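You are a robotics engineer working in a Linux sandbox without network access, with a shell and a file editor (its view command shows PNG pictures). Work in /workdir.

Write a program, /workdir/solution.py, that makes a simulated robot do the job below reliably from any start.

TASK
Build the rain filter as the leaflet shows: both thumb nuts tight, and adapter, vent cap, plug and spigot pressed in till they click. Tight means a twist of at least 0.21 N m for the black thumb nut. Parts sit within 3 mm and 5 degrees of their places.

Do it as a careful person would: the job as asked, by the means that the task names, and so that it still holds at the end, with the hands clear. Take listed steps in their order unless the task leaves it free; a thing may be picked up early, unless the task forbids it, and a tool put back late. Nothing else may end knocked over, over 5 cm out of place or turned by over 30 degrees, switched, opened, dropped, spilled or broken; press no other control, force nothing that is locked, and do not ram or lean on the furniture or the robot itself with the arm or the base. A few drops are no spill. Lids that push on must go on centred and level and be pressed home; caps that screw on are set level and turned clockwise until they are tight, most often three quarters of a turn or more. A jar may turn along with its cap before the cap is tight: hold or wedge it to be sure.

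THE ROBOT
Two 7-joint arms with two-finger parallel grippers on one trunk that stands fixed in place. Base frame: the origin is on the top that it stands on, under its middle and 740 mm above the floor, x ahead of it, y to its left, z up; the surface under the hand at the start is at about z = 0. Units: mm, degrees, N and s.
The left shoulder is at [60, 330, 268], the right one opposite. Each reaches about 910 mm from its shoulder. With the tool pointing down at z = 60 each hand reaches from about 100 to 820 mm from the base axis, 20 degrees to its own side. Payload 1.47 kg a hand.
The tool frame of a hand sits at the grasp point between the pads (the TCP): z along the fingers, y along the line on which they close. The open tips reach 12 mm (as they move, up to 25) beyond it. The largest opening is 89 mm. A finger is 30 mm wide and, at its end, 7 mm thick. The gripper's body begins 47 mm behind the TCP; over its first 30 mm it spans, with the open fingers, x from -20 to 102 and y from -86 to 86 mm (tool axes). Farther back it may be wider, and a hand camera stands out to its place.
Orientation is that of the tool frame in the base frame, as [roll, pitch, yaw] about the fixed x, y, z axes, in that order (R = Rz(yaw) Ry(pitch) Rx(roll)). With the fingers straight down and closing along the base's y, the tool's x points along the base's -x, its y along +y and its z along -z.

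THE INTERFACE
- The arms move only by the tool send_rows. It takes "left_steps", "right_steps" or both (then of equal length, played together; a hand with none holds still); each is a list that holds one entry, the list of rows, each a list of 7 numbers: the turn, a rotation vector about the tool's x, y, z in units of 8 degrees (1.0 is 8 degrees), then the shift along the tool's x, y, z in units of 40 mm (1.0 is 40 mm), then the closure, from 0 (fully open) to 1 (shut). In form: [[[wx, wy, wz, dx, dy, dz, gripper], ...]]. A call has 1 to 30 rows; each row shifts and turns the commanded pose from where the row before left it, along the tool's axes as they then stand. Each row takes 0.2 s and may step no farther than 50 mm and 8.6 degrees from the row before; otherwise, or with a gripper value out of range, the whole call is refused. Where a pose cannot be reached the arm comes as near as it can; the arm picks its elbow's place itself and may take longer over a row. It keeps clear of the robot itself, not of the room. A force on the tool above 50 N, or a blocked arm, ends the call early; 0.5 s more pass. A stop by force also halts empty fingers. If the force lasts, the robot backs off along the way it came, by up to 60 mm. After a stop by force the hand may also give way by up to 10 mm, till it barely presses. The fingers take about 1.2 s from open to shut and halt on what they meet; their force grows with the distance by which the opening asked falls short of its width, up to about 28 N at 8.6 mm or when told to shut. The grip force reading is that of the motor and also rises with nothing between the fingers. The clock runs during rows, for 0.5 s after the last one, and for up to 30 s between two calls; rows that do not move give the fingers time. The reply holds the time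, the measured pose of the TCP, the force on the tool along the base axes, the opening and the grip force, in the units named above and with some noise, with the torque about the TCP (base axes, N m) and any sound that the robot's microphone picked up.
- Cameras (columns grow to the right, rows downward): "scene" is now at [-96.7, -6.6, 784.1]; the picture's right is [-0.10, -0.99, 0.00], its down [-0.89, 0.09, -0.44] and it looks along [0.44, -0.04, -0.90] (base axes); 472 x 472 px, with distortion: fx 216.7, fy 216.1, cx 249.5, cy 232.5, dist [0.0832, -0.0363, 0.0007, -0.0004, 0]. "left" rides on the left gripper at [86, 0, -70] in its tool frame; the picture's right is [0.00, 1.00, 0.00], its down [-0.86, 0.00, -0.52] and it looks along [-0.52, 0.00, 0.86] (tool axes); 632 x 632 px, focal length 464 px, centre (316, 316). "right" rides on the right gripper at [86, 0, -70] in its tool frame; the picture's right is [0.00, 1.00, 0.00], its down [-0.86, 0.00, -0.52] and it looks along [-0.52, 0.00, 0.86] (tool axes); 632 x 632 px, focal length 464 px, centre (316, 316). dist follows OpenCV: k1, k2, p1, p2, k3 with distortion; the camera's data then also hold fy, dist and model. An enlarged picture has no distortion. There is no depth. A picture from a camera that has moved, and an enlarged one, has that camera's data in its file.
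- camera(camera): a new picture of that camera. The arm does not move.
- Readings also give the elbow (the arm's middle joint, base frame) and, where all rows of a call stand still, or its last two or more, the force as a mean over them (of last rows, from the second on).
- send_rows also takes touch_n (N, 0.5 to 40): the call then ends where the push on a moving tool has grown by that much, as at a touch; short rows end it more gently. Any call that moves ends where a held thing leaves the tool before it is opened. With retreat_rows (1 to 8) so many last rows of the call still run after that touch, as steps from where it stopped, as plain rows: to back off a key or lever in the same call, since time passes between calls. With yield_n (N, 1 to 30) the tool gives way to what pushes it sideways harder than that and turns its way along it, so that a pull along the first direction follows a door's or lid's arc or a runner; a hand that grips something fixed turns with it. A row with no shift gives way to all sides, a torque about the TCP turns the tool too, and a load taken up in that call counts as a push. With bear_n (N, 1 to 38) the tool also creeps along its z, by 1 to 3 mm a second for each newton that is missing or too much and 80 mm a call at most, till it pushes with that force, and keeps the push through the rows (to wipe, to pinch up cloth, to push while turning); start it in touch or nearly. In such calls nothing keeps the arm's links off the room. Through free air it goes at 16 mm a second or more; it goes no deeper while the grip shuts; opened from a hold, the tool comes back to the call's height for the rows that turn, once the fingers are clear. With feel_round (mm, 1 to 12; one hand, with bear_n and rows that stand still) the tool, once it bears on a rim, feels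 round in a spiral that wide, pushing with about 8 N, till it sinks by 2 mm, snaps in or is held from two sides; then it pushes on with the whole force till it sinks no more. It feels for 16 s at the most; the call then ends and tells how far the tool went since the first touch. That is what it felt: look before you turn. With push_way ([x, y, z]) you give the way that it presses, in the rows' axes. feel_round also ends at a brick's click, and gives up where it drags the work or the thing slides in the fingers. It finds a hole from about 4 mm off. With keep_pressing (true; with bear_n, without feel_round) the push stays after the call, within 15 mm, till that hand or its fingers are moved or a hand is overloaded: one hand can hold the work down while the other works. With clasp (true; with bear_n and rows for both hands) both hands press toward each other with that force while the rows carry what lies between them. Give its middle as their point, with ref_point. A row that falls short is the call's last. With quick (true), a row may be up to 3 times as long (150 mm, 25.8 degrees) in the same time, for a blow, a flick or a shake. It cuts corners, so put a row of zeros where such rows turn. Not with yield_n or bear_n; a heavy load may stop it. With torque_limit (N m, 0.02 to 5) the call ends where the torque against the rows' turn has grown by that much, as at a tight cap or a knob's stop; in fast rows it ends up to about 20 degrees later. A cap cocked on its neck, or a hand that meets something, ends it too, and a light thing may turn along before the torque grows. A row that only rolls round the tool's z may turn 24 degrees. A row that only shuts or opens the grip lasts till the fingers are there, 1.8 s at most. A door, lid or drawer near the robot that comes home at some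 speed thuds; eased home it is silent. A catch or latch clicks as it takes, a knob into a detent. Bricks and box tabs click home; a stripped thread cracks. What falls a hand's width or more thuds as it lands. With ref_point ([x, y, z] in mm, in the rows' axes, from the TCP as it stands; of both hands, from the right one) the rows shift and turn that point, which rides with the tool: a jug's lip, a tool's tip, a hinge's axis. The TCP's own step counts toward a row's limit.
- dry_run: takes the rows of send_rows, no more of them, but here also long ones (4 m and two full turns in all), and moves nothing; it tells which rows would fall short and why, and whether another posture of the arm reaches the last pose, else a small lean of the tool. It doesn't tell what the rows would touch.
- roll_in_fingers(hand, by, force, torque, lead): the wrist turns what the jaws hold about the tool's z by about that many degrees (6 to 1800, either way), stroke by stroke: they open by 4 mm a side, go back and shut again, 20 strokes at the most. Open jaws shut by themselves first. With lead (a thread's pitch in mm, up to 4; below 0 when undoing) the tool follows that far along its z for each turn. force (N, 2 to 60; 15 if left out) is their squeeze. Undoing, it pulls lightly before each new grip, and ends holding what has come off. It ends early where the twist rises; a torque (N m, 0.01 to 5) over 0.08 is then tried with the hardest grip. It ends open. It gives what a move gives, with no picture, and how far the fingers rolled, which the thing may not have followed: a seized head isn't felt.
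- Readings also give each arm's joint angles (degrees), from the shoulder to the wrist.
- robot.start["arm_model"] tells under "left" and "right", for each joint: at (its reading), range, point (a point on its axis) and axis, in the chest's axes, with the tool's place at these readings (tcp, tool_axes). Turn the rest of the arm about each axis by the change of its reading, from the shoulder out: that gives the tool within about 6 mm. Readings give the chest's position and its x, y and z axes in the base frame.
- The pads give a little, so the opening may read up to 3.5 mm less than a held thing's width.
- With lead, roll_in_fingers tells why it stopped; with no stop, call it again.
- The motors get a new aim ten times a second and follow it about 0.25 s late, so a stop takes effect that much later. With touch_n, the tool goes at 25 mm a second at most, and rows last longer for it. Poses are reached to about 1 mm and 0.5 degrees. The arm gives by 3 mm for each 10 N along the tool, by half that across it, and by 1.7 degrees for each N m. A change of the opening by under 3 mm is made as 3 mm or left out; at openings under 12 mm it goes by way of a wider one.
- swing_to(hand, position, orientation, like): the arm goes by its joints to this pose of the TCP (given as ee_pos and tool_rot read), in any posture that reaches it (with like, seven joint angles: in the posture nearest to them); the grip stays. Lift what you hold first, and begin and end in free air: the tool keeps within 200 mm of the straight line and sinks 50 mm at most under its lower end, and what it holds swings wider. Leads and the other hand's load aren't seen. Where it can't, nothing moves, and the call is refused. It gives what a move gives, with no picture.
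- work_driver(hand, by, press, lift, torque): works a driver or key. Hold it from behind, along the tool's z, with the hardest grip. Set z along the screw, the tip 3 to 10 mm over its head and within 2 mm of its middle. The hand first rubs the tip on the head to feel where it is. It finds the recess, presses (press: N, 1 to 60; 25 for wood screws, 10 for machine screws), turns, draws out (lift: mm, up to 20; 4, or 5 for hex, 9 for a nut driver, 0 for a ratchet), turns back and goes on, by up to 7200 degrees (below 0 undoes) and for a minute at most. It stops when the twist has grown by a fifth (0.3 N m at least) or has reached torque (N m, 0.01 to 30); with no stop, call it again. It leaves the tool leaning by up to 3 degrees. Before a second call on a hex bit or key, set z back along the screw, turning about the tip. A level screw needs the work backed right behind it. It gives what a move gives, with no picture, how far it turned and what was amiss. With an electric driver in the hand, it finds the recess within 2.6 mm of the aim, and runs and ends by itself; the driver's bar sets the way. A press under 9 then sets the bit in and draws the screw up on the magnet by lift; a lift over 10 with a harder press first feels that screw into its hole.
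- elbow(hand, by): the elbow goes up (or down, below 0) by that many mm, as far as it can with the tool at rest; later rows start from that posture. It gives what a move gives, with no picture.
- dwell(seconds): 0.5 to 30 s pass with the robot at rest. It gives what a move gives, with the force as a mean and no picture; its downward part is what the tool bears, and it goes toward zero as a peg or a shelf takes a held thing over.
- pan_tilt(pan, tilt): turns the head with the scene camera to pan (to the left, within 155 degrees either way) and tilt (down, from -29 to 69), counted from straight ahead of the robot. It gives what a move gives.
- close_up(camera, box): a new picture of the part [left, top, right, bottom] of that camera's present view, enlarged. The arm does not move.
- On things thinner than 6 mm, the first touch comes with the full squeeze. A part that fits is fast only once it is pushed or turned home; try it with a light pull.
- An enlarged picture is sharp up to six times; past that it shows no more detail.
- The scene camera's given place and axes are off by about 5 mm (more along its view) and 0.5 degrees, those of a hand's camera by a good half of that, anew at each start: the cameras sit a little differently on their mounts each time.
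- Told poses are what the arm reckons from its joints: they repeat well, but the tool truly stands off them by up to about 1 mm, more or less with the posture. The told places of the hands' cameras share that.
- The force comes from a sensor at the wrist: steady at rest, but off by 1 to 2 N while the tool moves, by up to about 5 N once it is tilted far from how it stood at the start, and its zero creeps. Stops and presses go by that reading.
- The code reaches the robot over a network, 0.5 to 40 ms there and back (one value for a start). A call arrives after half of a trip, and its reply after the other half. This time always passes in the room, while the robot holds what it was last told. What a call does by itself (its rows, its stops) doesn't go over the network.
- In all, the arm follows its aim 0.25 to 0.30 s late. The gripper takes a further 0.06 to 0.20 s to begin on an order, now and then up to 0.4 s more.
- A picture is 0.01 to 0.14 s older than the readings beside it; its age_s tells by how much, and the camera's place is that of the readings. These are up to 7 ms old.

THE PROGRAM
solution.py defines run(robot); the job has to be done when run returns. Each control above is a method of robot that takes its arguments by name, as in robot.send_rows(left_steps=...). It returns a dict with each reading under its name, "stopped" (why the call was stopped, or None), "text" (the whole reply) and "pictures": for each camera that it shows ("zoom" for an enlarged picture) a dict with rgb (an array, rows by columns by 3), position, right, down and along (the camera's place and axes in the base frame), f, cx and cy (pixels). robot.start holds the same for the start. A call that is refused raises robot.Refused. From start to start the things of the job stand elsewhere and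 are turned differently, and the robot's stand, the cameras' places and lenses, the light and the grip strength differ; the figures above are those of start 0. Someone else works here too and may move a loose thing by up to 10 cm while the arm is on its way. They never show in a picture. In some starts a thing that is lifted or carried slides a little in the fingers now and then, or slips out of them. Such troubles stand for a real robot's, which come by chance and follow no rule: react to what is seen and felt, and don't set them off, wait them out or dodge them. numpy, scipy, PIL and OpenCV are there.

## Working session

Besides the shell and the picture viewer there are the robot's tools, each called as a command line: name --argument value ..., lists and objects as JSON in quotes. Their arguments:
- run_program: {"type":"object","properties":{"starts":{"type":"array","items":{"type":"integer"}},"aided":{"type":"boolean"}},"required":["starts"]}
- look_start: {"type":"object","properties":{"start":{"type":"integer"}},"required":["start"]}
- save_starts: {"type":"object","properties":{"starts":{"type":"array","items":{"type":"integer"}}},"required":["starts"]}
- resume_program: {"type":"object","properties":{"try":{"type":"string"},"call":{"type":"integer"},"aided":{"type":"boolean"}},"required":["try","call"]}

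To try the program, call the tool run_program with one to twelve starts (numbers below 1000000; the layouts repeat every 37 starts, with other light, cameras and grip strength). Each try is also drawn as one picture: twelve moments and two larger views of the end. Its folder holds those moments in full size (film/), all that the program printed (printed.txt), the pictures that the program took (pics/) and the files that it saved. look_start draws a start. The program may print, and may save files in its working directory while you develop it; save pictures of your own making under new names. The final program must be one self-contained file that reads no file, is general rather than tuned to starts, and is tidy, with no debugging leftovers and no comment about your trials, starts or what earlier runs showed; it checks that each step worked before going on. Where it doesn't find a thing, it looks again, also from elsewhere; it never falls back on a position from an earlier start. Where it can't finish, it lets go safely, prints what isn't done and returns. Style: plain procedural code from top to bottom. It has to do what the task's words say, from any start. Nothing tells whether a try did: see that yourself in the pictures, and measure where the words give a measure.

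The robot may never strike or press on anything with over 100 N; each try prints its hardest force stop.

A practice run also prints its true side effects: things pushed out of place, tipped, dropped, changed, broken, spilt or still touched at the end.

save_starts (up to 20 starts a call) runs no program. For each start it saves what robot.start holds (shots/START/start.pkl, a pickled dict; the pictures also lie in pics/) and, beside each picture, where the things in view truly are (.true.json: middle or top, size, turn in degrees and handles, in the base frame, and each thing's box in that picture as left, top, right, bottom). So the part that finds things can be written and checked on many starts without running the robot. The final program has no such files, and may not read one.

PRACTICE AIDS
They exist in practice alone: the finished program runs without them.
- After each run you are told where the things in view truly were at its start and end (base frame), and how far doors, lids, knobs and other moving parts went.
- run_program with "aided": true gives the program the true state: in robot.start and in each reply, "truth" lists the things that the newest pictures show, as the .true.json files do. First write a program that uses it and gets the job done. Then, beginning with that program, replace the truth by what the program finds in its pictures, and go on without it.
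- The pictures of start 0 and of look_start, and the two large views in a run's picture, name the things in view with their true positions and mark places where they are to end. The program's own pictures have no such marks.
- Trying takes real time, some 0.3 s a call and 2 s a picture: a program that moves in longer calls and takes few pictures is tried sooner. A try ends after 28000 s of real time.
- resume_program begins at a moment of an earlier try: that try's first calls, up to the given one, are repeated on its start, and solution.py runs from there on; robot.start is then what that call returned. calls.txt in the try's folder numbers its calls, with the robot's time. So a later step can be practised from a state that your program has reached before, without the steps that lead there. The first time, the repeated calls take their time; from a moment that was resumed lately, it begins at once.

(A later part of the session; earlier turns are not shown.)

```bash
cd /workdir && ls -la . src dev && wc -l src/*.py && cat dev/build.sh && cat src/a_geometry.py src/b_shapes.py
```

```text
.:
total 80
drwxr-xr-x 10 agent agent  4096 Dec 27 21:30 .
drwxr-xr-x 22 root  root   4096 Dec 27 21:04 ..
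drwxr-xr-x  2 agent agent  4096 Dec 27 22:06 __pycache__
drwxr-xr-x  2 agent agent  4096 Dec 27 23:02 dev
drwxr-xr-x  2 agent agent  4096 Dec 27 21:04 pics
drwxr-xr-x 31 agent agent  4096 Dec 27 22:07 runs
drwxr-xr-x 39 agent agent  4096 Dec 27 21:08 shots
-rw-r--r--  1 agent agent 37990 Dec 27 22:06 solution.py
drwxr-xr-x  2 agent agent  4096 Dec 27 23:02 src
drwxr-xr-x  3 agent agent  4096 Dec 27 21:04 start0
drwxr-xr-x  2 agent agent  4096 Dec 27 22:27 v

dev:
total 200
drwxr-xr-x  2 agent agent 4096 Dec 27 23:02 .
drwxr-xr-x 10 agent agent 4096 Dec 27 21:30 ..
-rw-r--r--  1 agent agent 2261 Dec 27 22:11 ba.py
-rw-r--r--  1 agent agent 2759 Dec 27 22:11 ba1.py
-rw-r--r--  1 agent agent 1084 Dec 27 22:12 ba1_ctool.pkl
-rw-r--r--  1 agent agent 1627 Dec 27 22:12 ba1_tool.pkl
-rw-r--r--  1 agent agent 1852 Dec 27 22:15 ba2.pkl
-rw-r--r--  1 agent agent 2294 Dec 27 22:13 ba2.py
-rw-r--r--  1 agent agent 1531 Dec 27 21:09 base0.py
-rwxr-xr-x  1 agent agent  185 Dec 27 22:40 both.sh
-rwxr-xr-x  1 agent agent  175 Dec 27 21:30 build.sh
-rw-r--r--  1 agent agent 1160 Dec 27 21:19 cal0.pkl
-rw-r--r--  1 agent agent  196 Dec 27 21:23 cal0l.pkl
-rw-r--r--  1 agent agent 5029 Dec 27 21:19 calib0.py
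-rw-r--r--  1 agent agent 3071 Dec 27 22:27 data.py
-rw-r--r--  1 agent agent 3308 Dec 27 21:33 exp1.py
-rw-r--r--  1 agent agent 5180 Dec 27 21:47 exp2.py
-rw-r--r--  1 agent agent 6552 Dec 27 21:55 exp3.py
-rw-r--r--  1 agent agent 2079 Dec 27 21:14 geo.py
-rw-r--r--  1 agent agent  511 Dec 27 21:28 lib.py
-rw-r--r--  1 agent agent  637 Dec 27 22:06 logger.py
-rw-r--r--  1 agent agent  555 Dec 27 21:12 mont.py
-rw-r--r--  1 agent agent 4258 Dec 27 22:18 mounts.pkl
-rw-r--r--  1 agent agent 1980 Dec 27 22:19 old10.py
-rw-r--r--  1 agent agent 8544 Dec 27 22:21 old_finding.py
-rw-r--r--  1 agent agent 1433 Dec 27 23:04 plan_all.py
-rw-r--r--  1 agent agent 1093 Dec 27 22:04 probe.py
-rw-r--r--  1 agent agent  380 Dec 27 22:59 sub.py
-rw-r--r--  1 agent agent  925 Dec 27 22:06 surv.py
-rw-r--r--  1 agent agent  903 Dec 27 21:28 t1.py
-rw-r--r--  1 agent agent  790 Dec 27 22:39 t10.py
-rw-r--r--  1 agent agent 1051 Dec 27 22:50 t11.py
-rw-r--r--  1 agent agent 1249 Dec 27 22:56 t12.py
-rw-r--r--  1 agent agent  980 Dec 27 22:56 t13.py
-rw-r--r--  1 agent agent 1033 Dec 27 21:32 t2.py
-rw-r--r--  1 agent agent  439 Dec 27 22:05 t3.py
-rw-r--r--  1 agent agent  883 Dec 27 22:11 t4.py
-rw-r--r--  1 agent agent 1284 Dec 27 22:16 t5.py
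-rw-r--r--  1 agent agent 1705 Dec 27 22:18 t6.py
-rw-r--r--  1 agent agent 1534 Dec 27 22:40 t7.py
-rw-r--r--  1 agent agent 1050 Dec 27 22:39 t8.py
-rw-r--r--  1 agent agent  890 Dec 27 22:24 t9.py
-rw-r--r--  1 agent agent 1638 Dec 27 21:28 truth.py
-rw-r--r--  1 agent agent 1362 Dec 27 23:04 why.py

src:
total 104
drwxr-xr-x  2 agent agent  4096 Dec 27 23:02 .
drwxr-xr-x 10 agent agent  4096 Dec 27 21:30 ..
-rw-r--r--  1 agent agent  8396 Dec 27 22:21 a_geometry.py
-rw-r--r--  1 agent agent  6807 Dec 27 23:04 b_shapes.py
-rw-r--r--  1 agent agent  5767 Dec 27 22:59 c_arm.py
-rw-r--r--  1 agent agent  8845 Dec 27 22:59 d_moves.py
-rw-r--r--  1 agent agent  7157 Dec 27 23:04 e_grips.py
-rw-r--r--  1 agent agent  7181 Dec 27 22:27 f_fitting.py
-rw-r--r--  1 agent agent 10408 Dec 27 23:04 g_finding.py
-rw-r--r--  1 agent agent  4725 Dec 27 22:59 h_looking.py
-rw-r--r--  1 agent agent 17495 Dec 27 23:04 i_steps.py
  197 src/a_geometry.py
  101 src/b_shapes.py
  103 src/c_arm.py
  215 src/d_moves.py
  128 src/e_grips.py
  127 src/f_fitting.py
  179 src/g_finding.py
   99 src/h_looking.py
  411 src/i_steps.py
 1560 total
#!/bin/bash
# build.sh [extra files]: solution.py from src and the extras
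cd /workdir; cat src/*.py "$@" > solution.py; python3 -m py_compile solution.py && wc -l solution.py
from types import SimpleNamespace

import cv2
import numpy as np
from scipy import ndimage
from scipy.optimize import least_squares
from scipy.sparse.csgraph import dijkstra
from scipy.spatial.transform import Rotation

UP = np.array([0.0, 0.0, 1.0])


# ---------------------------------------------------------------- poses (4 x 4, mm and degrees)

def frame(place=(0, 0, 0), axes=None):
    pose = np.eye(4)
    pose[:3, 3] = place
    if axes is not None:
        pose[:3, :3] = axes
    return pose


def shift(x=0.0, y=0.0, z=0.0):
    return frame((x, y, z))


def turn(x=0.0, y=0.0, z=0.0):
    """The pose that turns by this rotation vector."""
    return frame(axes=cv2.Rodrigues(np.radians([float(x), float(y), float(z)]))[0])


def inverse(pose):
    return frame(-pose[:3, :3].T @ pose[:3, 3], pose[:3, :3].T)


def carry(pose, points):
    return np.asarray(points, float) @ pose[:3, :3].T + pose[:3, 3]


def carry_each(poses, points):
    return points @ poses[:, :3, :3].transpose(0, 2, 1) + poses[:, None, :3, 3]


def turn_of(pose):
    return np.degrees(Rotation.from_matrix(pose[:3, :3]).as_rotvec())


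def nudged(pose, by):
    """The pose shifted by by[:3] and turned by by[3:], both in its own axes."""
    return pose @ shift(*by[:3]) @ turn(*by[3:])


def unit(v):
    return v / np.maximum(np.linalg.norm(v, axis=-1, keepdims=True), 1e-9)


def heading(v):
    return np.degrees(np.arctan2(v[1], v[0]))


# ---------------------------------------------------------------- shapes: lists of prisms

def prism(half_x, half_y, low, high, corner=0.0, wall=0.0, at=None, edges=True):
    """An upright prism on a rounded rectangle; hollow if it has a wall."""
    at = np.eye(4) if at is None else at
    return dict(half=np.array([half_x, half_y, (high - low) / 2]), corner=corner, wall=wall,
                at=at @ shift(z=(low + high) / 2), edges=edges)


def block(xs, ys, zs, **more):
    middle = shift(np.mean(xs), np.mean(ys))
    return prism(np.ptp(xs) / 2, np.ptp(ys) / 2, min(zs), max(zs), at=middle, **more)


def rod(radius, low, high, bore=0.0, **more):
    return prism(radius, radius, low, high, radius, radius - bore if bore else 0.0, **more)


def ball(radius, at=None):
    return rod(radius, -radius, radius, at=at, edges="ball")


def placed(shape, pose):
    return [dict(solid, at=pose @ solid["at"]) for solid in shape]


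def distance(shape, points):
    """Signed distance of each point from the shape."""
    points = np.asarray(points, np.float32)
    nearest = np.full(points.shape[:-1], 1e3, np.float32)
    for solid in shape:
        at = solid["at"].astype(np.float32)
        local = np.abs((points - at[:3, 3]) @ at[:3, :3]) - solid["half"].astype(np.float32)
        x, y, z = local[..., 0] + solid["corner"], local[..., 1] + solid["corner"], local[..., 2]
        if solid["edges"] == "ball":
            nearest = np.minimum(nearest, np.sqrt(x * x + y * y + (z + solid["corner"]) ** 2) - solid["corner"])
            continue
        side = np.hypot(np.maximum(x, 0), np.maximum(y, 0)) + np.minimum(np.maximum(x, y), 0) - solid["corner"]
        if solid["wall"]:
            side = np.abs(side + solid["wall"] / 2) - solid["wall"] / 2
        away = np.hypot(np.maximum(side, 0), np.maximum(z, 0)) + np.minimum(np.maximum(side, z), 0)
        nearest = np.minimum(nearest, away)
    return nearest


def clearance(shape, points, radii=0.0, enough=30.0):
    """For each set of points (or balls), its least distance from the shape, up to enough."""
    flat = np.asarray(points, np.float32).reshape(-1, 3)
    gaps = np.full(len(flat), 1e3, np.float32)
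    low, high, beyond = flat.min(0), flat.max(0), enough + np.max(radii)
    x, y, z = flat.T.copy()
    for solid in shape:
        middle, reach = solid["at"][:3, 3], np.abs(solid["at"][:3, :3]) @ solid["half"] + beyond
        if (middle + reach > low).all() and (middle - reach < high).all():
            near = np.flatnonzero((np.abs(x - float(middle[0])) < reach[0]) & (np.abs(y - float(middle[1])) < reach[1])
                                  & (np.abs(z - float(middle[2])) < reach[2]))
            gaps[near] = np.minimum(gaps[near], distance([solid], flat[near]))
    return np.minimum((gaps.reshape(np.shape(points)[:-1]) - radii).min(-1), enough)


def loop(half_x, half_y, corner, step):
    """Points and tangents round a rounded rectangle."""
    points, tangents = [], []
    for k in range(4):
        out = np.array([np.cos(k * np.pi / 2), np.sin(k * np.pi / 2)])
        along = np.array([-out[1], out[0]])
        reach, span = ((half_x, half_y - corner), (half_y, half_x - corner))[k % 2]
        count = int(round(2 * span / step))
        for s in (np.arange(count) + 0.5) / max(count, 1) * 2 - 1:
            points.append(out * reach + along * span * s)
            tangents.append(along)
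        count = int(np.ceil(corner * np.pi / 2 / step))
        for a in (np.arange(count) + 0.5) / max(count, 1) * np.pi / 2:
            points.append(out * (reach - corner + corner * np.cos(a)) + along * (span + corner * np.sin(a)))
            tangents.append(along * np.cos(a) - out * np.sin(a))
    return np.reshape(points, (-1, 2)), np.reshape(tangents, (-1, 2))


def outline(shape, eye, step):
    """Points and tangents on the edges of a shape, and on its contours as seen from eye."""
    points, tangents = [], []
    for solid in shape:
        if not solid["edges"]:
            continue
        (half_x, half_y, half_z), corner, wall = solid["half"], solid["corner"], solid["wall"]
        seen_from = carry(inverse(solid["at"]), eye)
        own, ways = [], []
        if solid["edges"] == "ball":
            far = np.linalg.norm(seen_from)
            ring, way = loop(*[half_x * np.sqrt(1 - (half_x / far) ** 2)] * 3, step)
            across = unit(np.cross(seen_from, [0.6, 0.8, 0.0]))
            plane = np.array([across, np.cross(seen_from / far, across)])
            own, ways = [ring @ plane + seen_from * (half_x / far) ** 2], [way @ plane]
        else:
            for inset in (0.0, wall) if wall else (0.0,):
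                ring, way = loop(half_x - inset, half_y - inset, max(corner - inset, 0), step)
                for z in {"top": [half_z], "bottom": [-half_z], "sides": []}.get(solid["edges"], [-half_z, half_z]):
                    own.append(np.c_[ring, np.full(len(ring), z)])
                    ways.append(np.c_[way, np.zeros(len(ring))])
            posts = []
            if corner == 0:
                posts = [(half_x * a, half_y * b) for a in (-1, 1) for b in (-1, 1)]
            elif corner == half_x == half_y and np.hypot(*seen_from[:2]) > corner:
                graze = np.arccos(corner / np.hypot(*seen_from[:2]))
                bearing = np.arctan2(seen_from[1], seen_from[0])
                posts = [(corner * np.cos(a), corner * np.sin(a)) for a in (bearing - graze, bearing + graze)]
            count = int(round(2 * half_z / step)) if solid["edges"] in (True, "sides") else 0
            for post in posts if count else []:
                own.append(np.c_[np.tile(post, (count, 1)), ((np.arange(count) + 0.5) / count * 2 - 1) * half_z])
                ways.append(np.tile(UP, (count, 1)))
        if own:
            points.append(carry(solid["at"], np.vstack(own)))
            tangents.append(np.vstack(ways) @ solid["at"][:3, :3].T)
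    return np.vstack(points), np.vstack(tangents)


def in_sight(points, eye, shape):
    """Which points the shape does not hide from eye."""
    if not len(points):
        return np.zeros(0, bool)
    middle = points.mean(0)
    line = np.linspace(middle, eye, 12)
    beam = np.linspace(np.linalg.norm(points - middle, axis=1).max(), 0, 12) + np.linalg.norm(eye - middle) / 20
    apart = np.linalg.norm(np.array([solid["at"][:3, 3] for solid in shape])[:, None] - line, axis=2) - beam
    shape = [solid for solid, gap in zip(shape, apart.min(1)) if gap < np.linalg.norm(solid["half"])]
    way = unit(eye - points)
    whole = np.linalg.norm(eye - points, axis=1)
    gone = np.full(len(points), 0.6)
    free = np.ones(len(points), bool)
    for k in range(20):
        active = np.flatnonzero(free & (gone < whole - 5))
        if not len(active):
            break
        gap = distance(shape, points[active] + way[active] * gone[active, None])
        free[active] = gap > -0.08
        gone[active] += np.maximum(gap, 0.6 + 0.25 * k)
    return free


# ---------------------------------------------------------------- what the things look like

RIM = 95.0                     # top of the housing's walls
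FLOOR = 20.0                   # its inner floor
STAND_TOP = 50.0               # where the lid lies at first
BASKET_Y, BALL_Y, STUD_Y = 72.0, -82.0, 138.0
PORTS = {"plug": shift(-61, BASKET_Y, 42) @ turn(y=-90), "spigot": shift(-61, BALL_Y, 60) @ turn(y=-90)}
NUTS = ("first nut", "second nut")
SLOTS = {"weir plate": 20.0, "coarse screen": -10.0, "fine screen": -40.0}

HOUSING = [prism(49, 114, 0, RIM, wall=4.1, edges="top"), prism(45, 110, 0, FLOOR, edges=False),
           rod(30, 0, 30, 27.7, at=shift(y=BASKET_Y), edges="top"), rod(23.55, 0, 46, 21.2, at=shift(y=BALL_Y), edges="top"),
           *[rod(13, -13, 0, 9.6, at=port, edges="top") for port in PORTS.values()],
           *[block((-11.7, 11.7), (side * 114, side * 149.8), (0, 94.2), edges="top") for side in (-1, 1)],
           *[block((-11.6, 11.6), (side * 150, side * 171.8), (0, 4.4), edges="top") for side in (-1, 1)],
           *[rod(3.8, RIM, 114.5, at=shift(y=side * STUD_Y), edges="sides") for side in (-1, 1)],
           *[block((side * 39.5, side * 46), (-46.5, 26.5), (0, RIM), edges=False) for side in (-1, 1)]]
LID = [prism(49.2, 114, 0, 5, edges="top"), prism(5.2, 31.6, 5, 26.1, edges="top"), prism(6, 32, 5, 25, edges=False),
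       rod(28, 5, 22.2, 25.5, at=shift(y=BASKET_Y), edges="top"), rod(6.4, 5, 17, at=shift(y=BALL_Y), edges="top"),
       *[block((-13.9, 13.9), (side * 114, side * 151.8), (0, 5), edges="top") for side in (-1, 1)],
       *[rod(4.75, 0, 5, at=shift(y=side * STUD_Y), edges="top") for side in (-1, 1)]]
PLATE = [prism(44, 3, 0, 72)]
NUT = [rod(14.65, 4, 16), rod(8, 0, 4), rod(4.3, 0, 16, edges="ends")]
STOPPER = [rod(13, 0, 22), rod(8, -10, 0, edges="sides"), rod(6.7, -13, -10, edges="bottom")]
SHAPES = {
    "housing": HOUSING, "lid": LID, "weir plate": PLATE, "coarse screen": PLATE, "fine screen": PLATE,
    "basket": [rod(28, 58, 72, 25.7), rod(24.3, 0, 8), rod(26, 8, 58, 24, edges=False)],
    "ball": [ball(18)],
    "first nut": NUT, "second nut": NUT,
    "adapter": [prism(40.3, 28.9, 20, 43, 11, 2.6), rod(24.5, 0, 21.5, 20.5), rod(28.5, 20, 23, 22, edges=False),
                prism(40, 28.6, 20, 23, 11, 6, edges=False), *[block((side * 22, side * 36), (-24, 24), (20, 23), edges=False) for side in (-1, 1)]],
    "vent cap": [rod(12, 0, 16.3), rod(6.8, 0, 10, edges="bottom"), rod(5, 16, 18.6, edges=False)],
    "plug": STOPPER, "spigot": STOPPER + [rod(6.5, 22, 41), rod(3.9, -13, 41, edges="ends")],
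    "stand": [prism(47, 100, 0, STAND_TOP)],
    "rack": [prism(52, 65, 0, 8, edges="top"), *[block((side * 45, side * 52), (-60, 60), (8, 30), edges="top") for side in (-1, 1)],
             *[rod(3.5, 8, 9, at=shift(y=y), edges="top") for y in (-20, 20)]],
    "board": [prism(104.8, 69.8, 0, 8, edges="top"), rod(12.5, 8, 11, 10, at=shift(67.5, 36), edges="top"),
              *[rod(3.5, 8, 16.5, at=shift(5, y), edges="top") for y in (-36, 36)],
              *[block((-85, -52), (y - 2, y + 2), (8, 12.5), edges="top") for y in (-44, -28, 28, 44)]],
    "leaflet": [prism(148, 210, -3, 0, at=turn(y=-63) @ shift(148), edges="top"), block((20, 193), (-210, 210), (0, 30), edges=False)],
}
SHAPES["neighbours"] = [block((-150, 600), (-1400, -455), (0, 45)), block((-150, 600), (-1400, -560), (0, 120)),
                        block((220, 600), (-1400, -470), (0, 270)), block((-300, 600), (400, 1400), (0, 60))]
SHAPES["anything"] = [block((130, 740), (-1400, 1400), (0, 130)), block((220, 740), (-1400, 1400), (0, 275))]
BENCH = [block((-500, 1500), (-2000, 2000), (-100, 0)), block((735, 900), (-2000, 2000), (0, 1500))]
STAND = [rod(50, 0, 50), rod(36, 50, 85), block((-80, 67), (-32, 32), (80, 103)),
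         rod(16, 0, 720, at=shift(-12, 0, 100) @ turn(y=-9)), block((-160, -70), (-45, 45), (740, 830)),
         *[rod(radius, 0, top, at=shift(60, y)) for y in (-330, 330) for radius, top in ((64, 22), (50, 160))]]
ARM_BASES = [rod(radius, low, high, at=shift(60, y)) for y in (-330, 330) for radius, low, high in ((72, 0, 200), (88, 200, 330))]
HAND_HULL = np.array([[0, 0, 0], [105, 0, -80], [-57, 0, -100], [0, 0, -130], *[[x, y, -55] for x in (-15, 15) for y in (-86, 86)]])


def tip_reach(opening):
    """How far the finger tips reach beyond the TCP."""
    return np.sqrt(53 ** 2 - (opening / 2 - 9.6) ** 2) - 28.1


def pad_shape(opening):
    """The finger tips as the hand's camera sees them."""
    solids = []
    for side in (-1, 1):
        at = shift(0, side * opening / 2, tip_reach(opening) - 19.9) @ turn(x=-90 * side)
        solids += [prism(14.65, 18.63, 0, 2, 3, at=at), prism(15.65, 18.3, 2, 7, 1.2, at=at, edges="top")]
    return solids


def finger_shape(opening):
    tip, inner = tip_reach(opening), opening / 2
    knuckle = np.array([np.interp(opening, (0, 45, 89), (51, 70, 86)), np.interp(opening, (0, 45, 89), (-37, -49, -66))])
    solids = []
    for side in (-1, 1):
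        link = (knuckle - (inner + 13, tip - 43)) * (side, 1)
        at = shift(0, side * (inner + 13), tip - 43) @ turn(x=-np.degrees(np.arctan2(link[0], link[1])))
        solids += [block((-15.3, 15.3), (side * inner, side * (inner + 7)), (tip - 41, tip)),
                   block((-9, 9), (side * (inner + 7), side * (inner + 13)), (tip - 41, tip - 10), edges=False),
                   block((-15, 15), (side * (inner + 3), side * (inner + 15)), (-50, tip - 41), edges=False),
                   block((-8, 8), (0, side * 12), (0, np.hypot(*link)), edges=False) | dict(at=at @ shift(0, side * 6, np.hypot(*link) / 2))]
    return solids


def hand_shape(opening):
    return finger_shape(opening) + [prism(26, 52, -85, -47, 10), prism(36, 52, -150, -85, 25), rod(40, -200, -150),
                                    block((-57, -28), (-17, 17), (-119, -79)),
                                    prism(14, 14, -13, 13, at=shift(91, 0, -80) @ turn(y=-31)),
                                    prism(30, 6, -6, 6, at=shift(58, 0, -104) @ turn(y=-31))]


def skin(shape, step):
    """Points spread over the surface of a shape."""
    points = []
    for solid in shape:
        half_x, half_y, half_z = solid["half"]
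        ring = np.vstack([loop(half_x, half_y, solid["corner"], step)[0],
                          [(a * half_x, b * half_y) for a in (-1, 1) for b in (-1, 1)] if not solid["corner"] else np.zeros((0, 2))])
        layers = [np.c_[ring, np.full(len(ring), z)] for z in np.linspace(-half_z, half_z, int(half_z / step) + 2)]
        if solid["edges"] == "ball":
            layers = [np.c_[ring * np.cos(a), np.full(len(ring), half_z * np.sin(a))] for a in np.linspace(-1.5, 1.5, 9)]
        points.append(carry(solid["at"], np.vstack(layers)))
    return np.vstack(points)
```

```bash
cd /workdir && cat src/c_arm.py src/d_moves.py src/e_grips.py
```

```text
# ---------------------------------------------------------------- the arms' geometry

JOINT_MARGIN = np.array([8, 6, 8, 4, 8, 6, 18])
JOINT_WEIGHT = np.array([1, 1.2, 0.8, 0.8, 0.5, 0.5, 0.25])
PARKED = np.array([-150.0, -20, 0, 110, 0, 90, 0])


def chain(arm, angles):
    """For each row of joint angles, how each of the seven links stands against the start."""
    change = np.radians(np.atleast_2d(angles) - arm["at"])
    links, total = [], np.eye(4)
    for k in range(7):
        cross = np.cross(np.eye(3), arm["axis"][k])
        step = np.tile(np.eye(4), (len(change), 1, 1))
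        step[:, :3, :3] += np.sin(change[:, k, None, None]) * cross + (1 - np.cos(change[:, k, None, None])) * (cross @ cross)
        step[:, :3, 3] = arm["point"][k] - step[:, :3, :3] @ arm["point"][k]
        total = total @ step
        links.append(total)
    return np.stack(links, 1)


def tool_poses(arm, angles):
    return chain(arm, angles)[:, 6] @ arm["tool"]


def describe_arm(start, hand):
    """Joint axes and a string of balls that wraps the links, as they stand at the start."""
    model = start["arm_model"][hand]
    chest = frame(start["chest position"], np.transpose(start["chest axes"]))
    point, axis = carry(chest, model["point"]), unit(np.array(model["axis"]) @ chest[:3, :3].T)
    arm = dict(at=np.array(model["at"]), range=np.array(model["range"]), point=point, axis=axis,
               tool=frame(start[hand + "_ee_pos"], Rotation.from_euler("xyz", start[hand + "_tool_rot"], degrees=True).as_matrix()))
    arm["clockwise"] = np.sign(axis[6] @ arm["tool"][:3, 2])
    shoulder, top, elbow, wrist, knuckle = point[1], point[2], point[3], point[4], point[6]
    upper, fore = unit(top - shoulder), axis[4] * np.sign(axis[4] @ (wrist - elbow))
    bend = wrist - fore * (fore @ (wrist - elbow))
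    side = 1 if hand == "right" else -1
    shoulder_side, elbow_side, wrist_side = side * axis[1], -side * axis[3], side * axis[5]
    spans = [(0, shoulder - 120 * UP, shoulder, 47),
             (1, shoulder + 80 * shoulder_side, shoulder + 75 * shoulder_side + 70 * upper, 48),
             (1, shoulder + 55 * shoulder_side + 100 * upper, shoulder + 150 * upper, 47),
             (2, shoulder + 190 * upper, elbow, 46),
             (3, elbow + 70 * elbow_side, bend + 60 * elbow_side + 60 * fore, 44),
             (3, bend + 40 * elbow_side + 90 * fore, bend + 140 * fore, 44),
             (4, bend + 180 * fore, wrist - 100 * fore, 42),
             (4, wrist - 70 * fore + 30 * wrist_side, wrist + 45 * wrist_side, 36),
             (5, wrist, knuckle, 42), (5, knuckle, knuckle - 105 * arm["tool"][:3, 2], 42)]
    balls = []
    for link, begin, end, radius in spans:
        for part in np.linspace(0, 1, int(np.linalg.norm(end - begin) / 45) + 2):
            balls.append([link, radius, *(begin + part * (end - begin))])
    balls = np.array(balls)
    arm.update(ball_link=balls[:, 0].astype(int), ball_radius=balls[:, 1], ball_place=balls[:, 2:])
    return arm


def link_balls(arm, angles):
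    links = chain(arm, angles)[:, arm["ball_link"]]
    return np.einsum("nbij,bj->nbi", links[..., :3, :3], arm["ball_place"]) + links[..., :3, 3]


def solve_angles(arm, poses, angles, pull=0.1, rounds=45):
    """From these angles, joint angles that give each pose, and whether they do. A pull keeps the elbow up."""
    angles = np.array(angles, float)
    low, high = arm["range"][:, 0] + JOINT_MARGIN, arm["range"][:, 1] - JOINT_MARGIN
    for k in range(rounds):
        links = chain(arm, angles)
        tools = links[:, 6] @ arm["tool"]
        axes = np.einsum("njab,jb->nja", links[..., :3, :3], arm["axis"])
        points = np.einsum("njab,jb->nja", links[..., :3, :3], arm["point"]) + links[..., :3, 3]
        slopes = np.concatenate([np.cross(axes, tools[:, None, :3, 3] - points) / 250, axes], 2).transpose(0, 2, 1)
        twist = Rotation.from_matrix(poses[:, :3, :3] @ tools[:, :3, :3].transpose(0, 2, 1)).as_rotvec()
        miss = np.c_[(poses[:, :3, 3] - tools[:, :3, 3]) / 250, twist]
        size = np.linalg.norm(miss, axis=1)
        if not np.any(pull) and size.max() < 2e-4:
            break
        drift = -np.radians(angles) * (0, 0, 1, 0, 0.15, 0, 0) * pull * (k < rounds - 10)
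        wanted = miss * np.minimum(1, 0.5 / np.maximum(size, 1e-9))[:, None] - np.einsum("nij,nj->ni", slopes, drift)
        stiffness = slopes @ slopes.transpose(0, 2, 1) + np.eye(6) * (1e-4 + 0.02 * np.minimum(size, 1))[:, None, None]
        step = np.einsum("nij,ni->nj", slopes, np.linalg.solve(stiffness, wanted[..., None])[..., 0]) + drift
        angles = np.clip(angles + np.degrees(step), low, high)
    return angles, size < 1e-3


def first_angles(arm, poses):
    """A rough posture for each pose: facing it, elbow up, the wrist rolled about right."""
    wrists = poses[:, :3, 3] - 250 * poses[:, :3, 2] - arm["point"][1]
    angles = np.tile([0.0, 0, 0, 100, 0, 80, 0], (len(poses), 1))
    angles[:, 0] = np.degrees(np.arctan2(wrists[:, 1], wrists[:, 0])) * np.sign(arm["axis"][0, 2])
    links = chain(arm, angles)[:, 6]
    twist = Rotation.from_matrix(poses[:, :3, :3] @ (links @ arm["tool"])[:, :3, :3].transpose(0, 2, 1)).as_quat(canonical=True)
    along = np.einsum("ni,ni->n", twist[:, :3], links[:, :3, :3] @ arm["axis"][6])
    angles[:, 6] = np.degrees(2 * np.arctan2(along, twist[:, 3]))
    return angles


def awkwardness(arm, angles):
    """A cost for postures near the joints' ends, with the elbow swung out or with the arm stretched."""
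    room = np.minimum(angles - arm["range"][:, 0], arm["range"][:, 1] - angles)
    return ((np.maximum(1 - room / (30, 25, 30, 22, 30, 25, 45), 0) ** 2).sum(-1) * 4
            + (angles[..., 2] / 60) ** 2 + np.maximum(1 - angles[..., 3] / 60, 0) * 4)


# ---------------------------------------------------------------- moving an arm

HANDS = ("left", "right")
OPEN = 88.8
STILL = [0.0] * 6


class Trouble(Exception):
    """A step did not work."""


def call(job, control, **arguments):
    try:
        job.now = getattr(job.robot, control)(**arguments)
    except job.robot.Refused as refusal:
        raise Trouble(f"{control} was refused: {refusal}")
    job.clicks += "snap" in str(job.now.get("heard"))
    return job.now


def tool(job, hand):
    return frame(job.now[hand + "_ee_pos"], Rotation.from_euler("xyz", job.now[hand + "_tool_rot"], degrees=True).as_matrix())


def posture(job, hand):
    return np.array(job.now[hand + "_joint angles"], float)


def width(job, hand):
    return job.now[hand + "_grip_width"]


def force(job, hand):
    return np.array(job.now.get(hand + "_mean force", job.now[hand + "_force"]), float)


def other(hand):
    return HANDS[hand == "left"]


def room(job, without=()):
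    """The shape of everything that stands about."""
    return BENCH + STAND + [solid for name, pose in job.places.items() if name not in without
                            for solid in placed(SHAPES[name], pose)]


def arm_shape(job, hand, angles):
    arm = job.arms[hand]
    balls = [ball(radius + 12, frame(place)) for radius, place in zip(arm["ball_radius"], link_balls(arm, angles)[0])]
    return balls + placed(hand_shape(OPEN), tool_poses(arm, angles)[0])


def hand_points(opening, step):
    solids = hand_shape(opening)
    return np.vstack([skin(solids[:8], step), skin(solids[8:], 14)])


def link_room(arm, angles, obstacles):
    """How far the links stay from the obstacles, and the hand from the robot itself, in each posture."""
    balls, moving = link_balls(arm, angles), arm["ball_link"] > 0
    inner = arm["ball_link"] < 3
    hull = carry_each(tool_poses(arm, angles), HAND_HULL)
    own = np.linalg.norm(hull[:, :, None] - balls[:, None, inner], axis=-1) - arm["ball_radius"][inner] - 25
    return np.min([clearance(obstacles, balls[:, moving], arm["ball_radius"][moving]), own.min((1, 2)), clearance(ARM_BASES, hull)], 0)


def reach(job, hand, poses, obstacles):
    """For each tool pose, the posture and its cost (infinite where there is none)."""
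    arm = job.arms[hand]
    seeds = first_angles(arm, poses)
    seeds = np.vstack([seeds, seeds + (-45, -30, 45, 30, 0, 0, 0), seeds + (45, -30, -45, 30, 0, 0, 0)])
    angles, arrived = solve_angles(arm, np.tile(poses, (3, 1, 1)), seeds, pull=np.repeat([[0.15], [0.0], [0.0]], len(poses), 0))
    cost = np.full(len(angles), np.inf)
    if arrived.any():
        free = link_room(arm, angles[arrived], obstacles)
        cost[arrived] = np.where(free > 8, awkwardness(arm, angles[arrived]) + (30 - free) / 10, np.inf)
    best = cost.reshape(3, -1).argmin(0) * len(poses) + np.arange(len(poses))
    return angles[best], cost[best]


def follow(job, hand, angles, poses):
    """The postures in which the arm passes through these poses from these angles on, or None."""
    postures = []
    for pose in poses:
        angles, arrived = solve_angles(job.arms[hand], pose[None], np.atleast_2d(angles), pull=0, rounds=25)
        if not arrived[0]:
            return None
        postures.append(angles[0])
    return np.array(postures)


def route(job, hand, goal):
    """Postures that lead clear of everything to the goal posture."""
    arm, begin = job.arms[hand], posture(job, hand)
    obstacles = room(job) + arm_shape(job, other(hand), posture(job, other(hand)))
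    points = hand_points(width(job, hand), 10)
    if job.held and hand == job.working:
        points = np.vstack([points, carry(job.held.pose, skin(SHAPES[job.held.name], 10))])

    def room_at(angles):
        return np.minimum(link_room(arm, angles, obstacles), clearance(obstacles, carry_each(tool_poses(arm, angles), points)))

    ends = np.array([begin, goal])
    at_ends, end_poses = room_at(ends), tool_poses(arm, ends)

    def free(angles):
        return room_at(angles) >= np.minimum(18, (at_ends - 1.5 + 0.4 * np.abs(angles[:, None] - ends).max(2)).min(1))

    def open_way(a, b):
        path = np.linspace(a, b, int(np.abs((b - a) * JOINT_WEIGHT).max() / 1.5) + 2)
        return free(path[::5]).all() and free(path).all()

    if open_way(begin, goal):
        return ends
    near = [shift(z=height) @ end_poses for height in (35, 70, 130, 220)] + [end_poses @ shift(z=-back) for back in (40, 90)]
    stops = [solve_angles(arm, poses, ends, pull=0.05)[0] for poses in near] + [ends * (1, 0, 0, 0, 0, 0, 1) + PARKED * (0, 1, 1, 1, 1, 1, 0)]
    stops = np.vstack(stops + [pair.mean(0) for pair in stops])
    stray = np.tile(stops, (4, 1)) + np.random.default_rng(0).normal(0, 7, (4 * len(stops), 7)) / JOINT_WEIGHT
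    stops = np.vstack([stops, np.clip(stray, *(arm["range"].T * 0.93))])
    stops = np.vstack([ends, stops[free(stops)]])
    lengths, known = np.linalg.norm((stops[:, None] - stops) * JOINT_WEIGHT, axis=2) + 12, set()
    for attempt in range(500):
        before = dijkstra(lengths, indices=1, return_predecessors=True)[1]
        order = [0]
        while before[order[-1]] >= 0:
            order.append(before[order[-1]])
        if len(order) == 1:
            break
        for a, b in set(zip(order, order[1:])) - known:
            if not open_way(stops[a], stops[b]):
                lengths[a, b] = lengths[b, a] = 0
                break
            known.add((a, b))
        else:
            return stops[order]
    raise Trouble("no free way for the " + hand + " arm")


def travel(job, hand, goal):
    """Swing the arm through free air to a posture."""
    stops, job.way_back = route(job, hand, goal), None
    for begin, end in zip(stops, stops[1:]):
        legs = np.abs((end - begin) / (55, 45, 55, 55, 90, 70, 150)).max()
        for angles in np.linspace(begin, end, int(np.ceil(legs)) + 1)[1:] if legs > 0.005 else []:
            pose = tool_poses(job.arms[hand], angles)[0]
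            reply = call(job, "swing_to", hand=hand, position=pose[:3, 3].tolist(), like=angles.tolist(),
                         orientation=Rotation.from_matrix(pose[:3, :3]).as_euler("xyz", degrees=True).tolist())
            if reply["stopped"]:
                raise Trouble(f"the {hand} arm was stopped: {reply['stopped']}")


def park(job, hand):
    if np.abs(posture(job, hand) - PARKED).max() > 5:
        travel(job, hand, PARKED)


def work_with(job, hand):
    park(job, other(hand))
    job.working = hand


def send(job, rows, **options):
    """Send the working hand rows of a turn (degrees) and a shift (mm), which may end with a new opening (mm);
    tell whether something stopped them."""
    hand, steps = job.working, []
    for row in rows:
        job.openings[hand] = float(np.clip(row[6], 0, OPEN)) if len(row) > 6 else job.openings[hand]
        steps.append([*(np.array(row[:6], float) / (8, 8, 8, 40, 40, 40)).tolist(), 1 - job.openings[hand] / OPEN])
    return bool(call(job, "send_rows", **{hand + "_steps": [steps]}, **options)["stopped"])


def rows_to(begin, end, step):
    """Rows that take the tool along a straight line."""
    twist, way = turn_of(inverse(begin) @ end), end[:3, 3] - begin[:3, 3]
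    count = int(min(28, max(np.linalg.norm(way) / step, np.linalg.norm(twist) / 6) + 1))
    return [[*twist / count, *(begin @ turn(*twist * k / count))[:3, :3].T @ way / count] for k in range(count)]


def nudge(job, way):
    """Shift the tool a little along the base's axes, and let it come to rest."""
    return send(job, [[0, 0, 0, *tool(job, job.working)[:3, :3].T @ way], STILL, STILL])


def glide(job, pose, within=2.0):
    """Move the tool straight through free air to a pose, and correct until it is there."""
    for attempt in range(5):
        left_over = inverse(tool(job, job.working)) @ pose
        off = max(np.linalg.norm(left_over[:3, 3]), np.linalg.norm(turn_of(left_over)))
        if off < (within if attempt < 4 else 2.0):
            return
        if attempt < 4 and send(job, rows_to(tool(job, job.working), pose, 20.0) + [STILL]):
            raise Trouble("the hand was stopped: " + job.now["stopped"])
    raise Trouble("the hand fell short")


def feel_toward(job, pose, touch=5.0):
    """Move the tool slowly toward a pose till it touches something; give how far it stays short."""
    begin = tool(job, job.working)
    send(job, rows_to(begin, pose, 3.0), touch_n=touch)
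    return (pose[:3, 3] - tool(job, job.working)[:3, 3]) @ unit(pose[:3, 3] - begin[:3, 3])


def ease(job, unloaded):
    """Give way till the force on the tool is about as it was in free air."""
    for attempt in range(8):
        load = force(job, job.working) - unloaded
        if np.linalg.norm(load) < 3:
            break
        nudge(job, load * 0.25)


def set_grip(job, opening):
    send(job, [[*STILL, opening]])


# ---------------------------------------------------------------- choosing a grip

def spins(count):
    return np.array([turn(z=360 * k / count) for k in range(count)])


def both_ways(*leans):
    return sorted({side * lean for lean in leans for side in (-1, 1)})


def grips_at(height, span, leans, depths, sides=(0,), across=turn(), cost=0.0, upright=0.0):
    """Grips on a point of a part's axis. The tool leans about the closing line; the point lies a depth
    behind the finger tips and a little to one side of their middle."""
    return [SimpleNamespace(span=span, lean=lean, cost=cost + abs(abs(lean) - upright) / 12 + rank * 0.8 + abs(side) / 3,
                            pose=shift(z=height) @ across @ turn(x=180) @ turn(y=lean) @ shift(side, 0, depth - tip_reach(span)))
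            for lean in leans for rank, depth in enumerate(depths) for side in sides]


def end_grips(low, high):
    """Grips on the two ends of a part that lies on its side."""
    return grips_at((low + high) / 2, high - low, (0,), (6, 3), SIDES, turn(x=90), cost=8)


LEANS, SIDES = both_ways(0, 12, 25, 38, 50, 65, 80, 90, 102, 115, 135, 160), both_ways(0, 7)
STOPPER_GRIPS = grips_at(20, 26, both_ways(45, 60, 70, 80, 90, 100, 115, 135), (8, 5, 2), upright=80)
GRIPS = {
    "basket": grips_at(64, 56, LEANS, (9, 4)),
    "ball": grips_at(0, 36, (0,), (4,), SIDES),
    **{name: grips_at(62, 6, both_ways(0, 12, 25, 38), (8,)) for name in SLOTS},
    "lid": [grip for way in (-90, 90) for grip in grips_at(16, 12, both_ways(0, 12, 25), (9, 4), across=turn(z=way))],
    **{name: grips_at(10, 29.4, LEANS, (6, 3, 0), SIDES) + end_grips(0, 16) for name in NUTS},
    "adapter": grips_at(33, 57.8, LEANS, (11, 5)) + grips_at(33, 80.6, LEANS, (11,), across=turn(z=90), cost=3),
    "vent cap": grips_at(9, 24, LEANS, (5, 2, -1), SIDES) + end_grips(0, 18.6),
    "plug": STOPPER_GRIPS + end_grips(-13, 22), "spigot": STOPPER_GRIPS + end_grips(-13, 41),
}
SYMMETRY = {name: spins(2) if name in SLOTS or name == "adapter" else spins(24) for name in GRIPS}
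SYMMETRY["lid"] = spins(1)
SYMMETRY["ball"] = np.array([spin @ turn(x=x, y=y) for spin in spins(24)
                             for x, y in [(0, y) for y in both_ways(0, 8, 16, 30)] + [(x, 0) for x in both_ways(10)]])
HOVER, LIFT = 60.0, 70.0


def hand_options(job, name, pose, grip, obstacles, slacks, way_out):
    """The tool poses at which this grip fits on a part at a pose, the widest safe opening for each, and their costs."""
    poses = pose @ SYMMETRY[name] @ grip.pose
    poses = poses[poses[:, 2, 2] < -0.12]
    if not len(poses):
        return poses, np.zeros(0), np.zeros(0)
    margin, opening = np.full(len(poses), -np.inf), np.zeros(len(poses))
    floor, others = obstacles[:1], obstacles[1:]
    shut = carry_each(poses, hand_points(grip.span, 4))
    fits = np.flatnonzero((clearance(floor, shut, enough=8) > 2) & (clearance(others, shut, enough=8) > 1))
    for slack in slacks if len(fits) else []:
        wide = min(grip.span + slack, OPEN)
        points = hand_points(wide, 4)
        free = clearance(others, carry_each(poses[fits], np.vstack([points, points[::3] - (0, 0, 20), points[::3] - (0, 0, 45)])), enough=8)
        free = np.minimum(free, clearance(others, shut[fits, ::2] + way_out, enough=8))
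        free = np.minimum(free, (wide - grip.span) / 2 + 1 if slack else 8)
        better = free > margin[fits] + 0.3
        margin[fits[better]], opening[fits[better]] = free[better], wide
    poses, opening, margin = (each[margin > 0.7] for each in (poses, opening, margin))
    tilt = np.degrees(np.arccos(np.clip(-poses[:, 2, 2], -1, 1)))
    lines = carry_each(poses, np.linspace((0, 0, 15), (86, 0, -100), 30))
    blind = clearance(others, lines, enough=8) < 2 if len(poses) else 0
    failed = sum(np.abs((poses - failure)[:, :3] * (15, 15, 15, 0.2)).max((1, 2)) < 2 for failure in job.failures)
    return poses, opening, 8 / (margin + 0.5) + (tilt / 35) ** 2 + 5 * blind + 3 * failed


def best_option(job, hand, options, obstacles, way_out):
    """The cheapest of these options that the arm can reach and leave again, backward and along way_out; or None."""
    poses, openings, costs = options
    if not len(poses):
        return None
    obstacles, order = obstacles + arm_shape(job, other(hand), PARKED), np.argsort(costs)[:48]
    angles, arm_costs = reach(job, hand, poses[order], obstacles)
    totals = costs[order] + arm_costs + np.abs(angles[:, 6]) / 200
    for k in np.argsort(totals)[:min(6, np.isfinite(totals).sum())]:
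        pose = poses[order[k]]
        backed = follow(job, hand, angles[k], [pose @ shift(z=-back) for back in (HOVER / 2, HOVER)])
        lifted = follow(job, hand, angles[k], [frame(way_out * part) @ pose for part in (0.5, 1)])
        if backed is None or lifted is None or link_room(job.arms[hand], np.vstack([backed, lifted]), obstacles).min() < 5:
            continue
        passed = np.array([pose, pose @ shift(z=-HOVER), frame(way_out) @ pose, frame(way_out + 50 * UP) @ pose])
        if clearance(obstacles, carry_each(passed, skin(hand_shape(OPEN)[8:], 14)), enough=5).min() > 3:
            return SimpleNamespace(hand=hand, pose=pose, opening=openings[order[k]], cost=totals[k] + (hand != job.working) * 0.4,
                                   angles=angles[k], backed=backed[-1], lifted=lifted[-1])
    return None


def takes_of(job, name, pose):
    """Each grip that takes a part from a pose, the plainest first, with the best option of each hand."""
    obstacles = room(job, without=[name])
    for grip in sorted(GRIPS[name], key=lambda grip: grip.cost):
        options = hand_options(job, name, pose, grip, obstacles, (22.0, 13.0, 7.0), 40 * UP)
        for hand in HANDS:
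            if take := best_option(job, hand, options, obstacles, LIFT * UP):
                yield grip, take


def plan_put(job, hand, name, grip, goal):
    obstacles, way_out = room(job, without=[name]), -goal.way * goal.lead
    return best_option(job, hand, hand_options(job, name, goal.pose, grip, obstacles, (12.0, 6.0), way_out / 2), obstacles, way_out)


def plan_move(job, name, takes, goal):
    """The best of these ways to take a part that also brings it to a goal; or None."""
    best = None
    for grip, take in takes:
        if best and best.cost < grip.cost + 3.5:
            break
        put = plan_put(job, take.hand, name, grip, goal)
        if put and (not best or grip.cost + take.cost + put.cost < best.cost):
            best = SimpleNamespace(grip=grip, take=take, cost=grip.cost + take.cost + put.cost)
    return best


def plan_reach(job, name, pose, grips, slacks, way_out):
    """The best hand and grip for working on a part that stays where it is."""
    obstacles, found = room(job, without=[name]), []
    for grip in grips:
        options = hand_options(job, name, pose, grip, obstacles, slacks, way_out)
        found += [(option.cost + grip.cost, option, grip) for hand in HANDS
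                  if (option := best_option(job, hand, options, obstacles, way_out))]
    if not found:
        raise Trouble("no hand reaches it")
    return min(found, key=lambda each: each[0])[1:]
```

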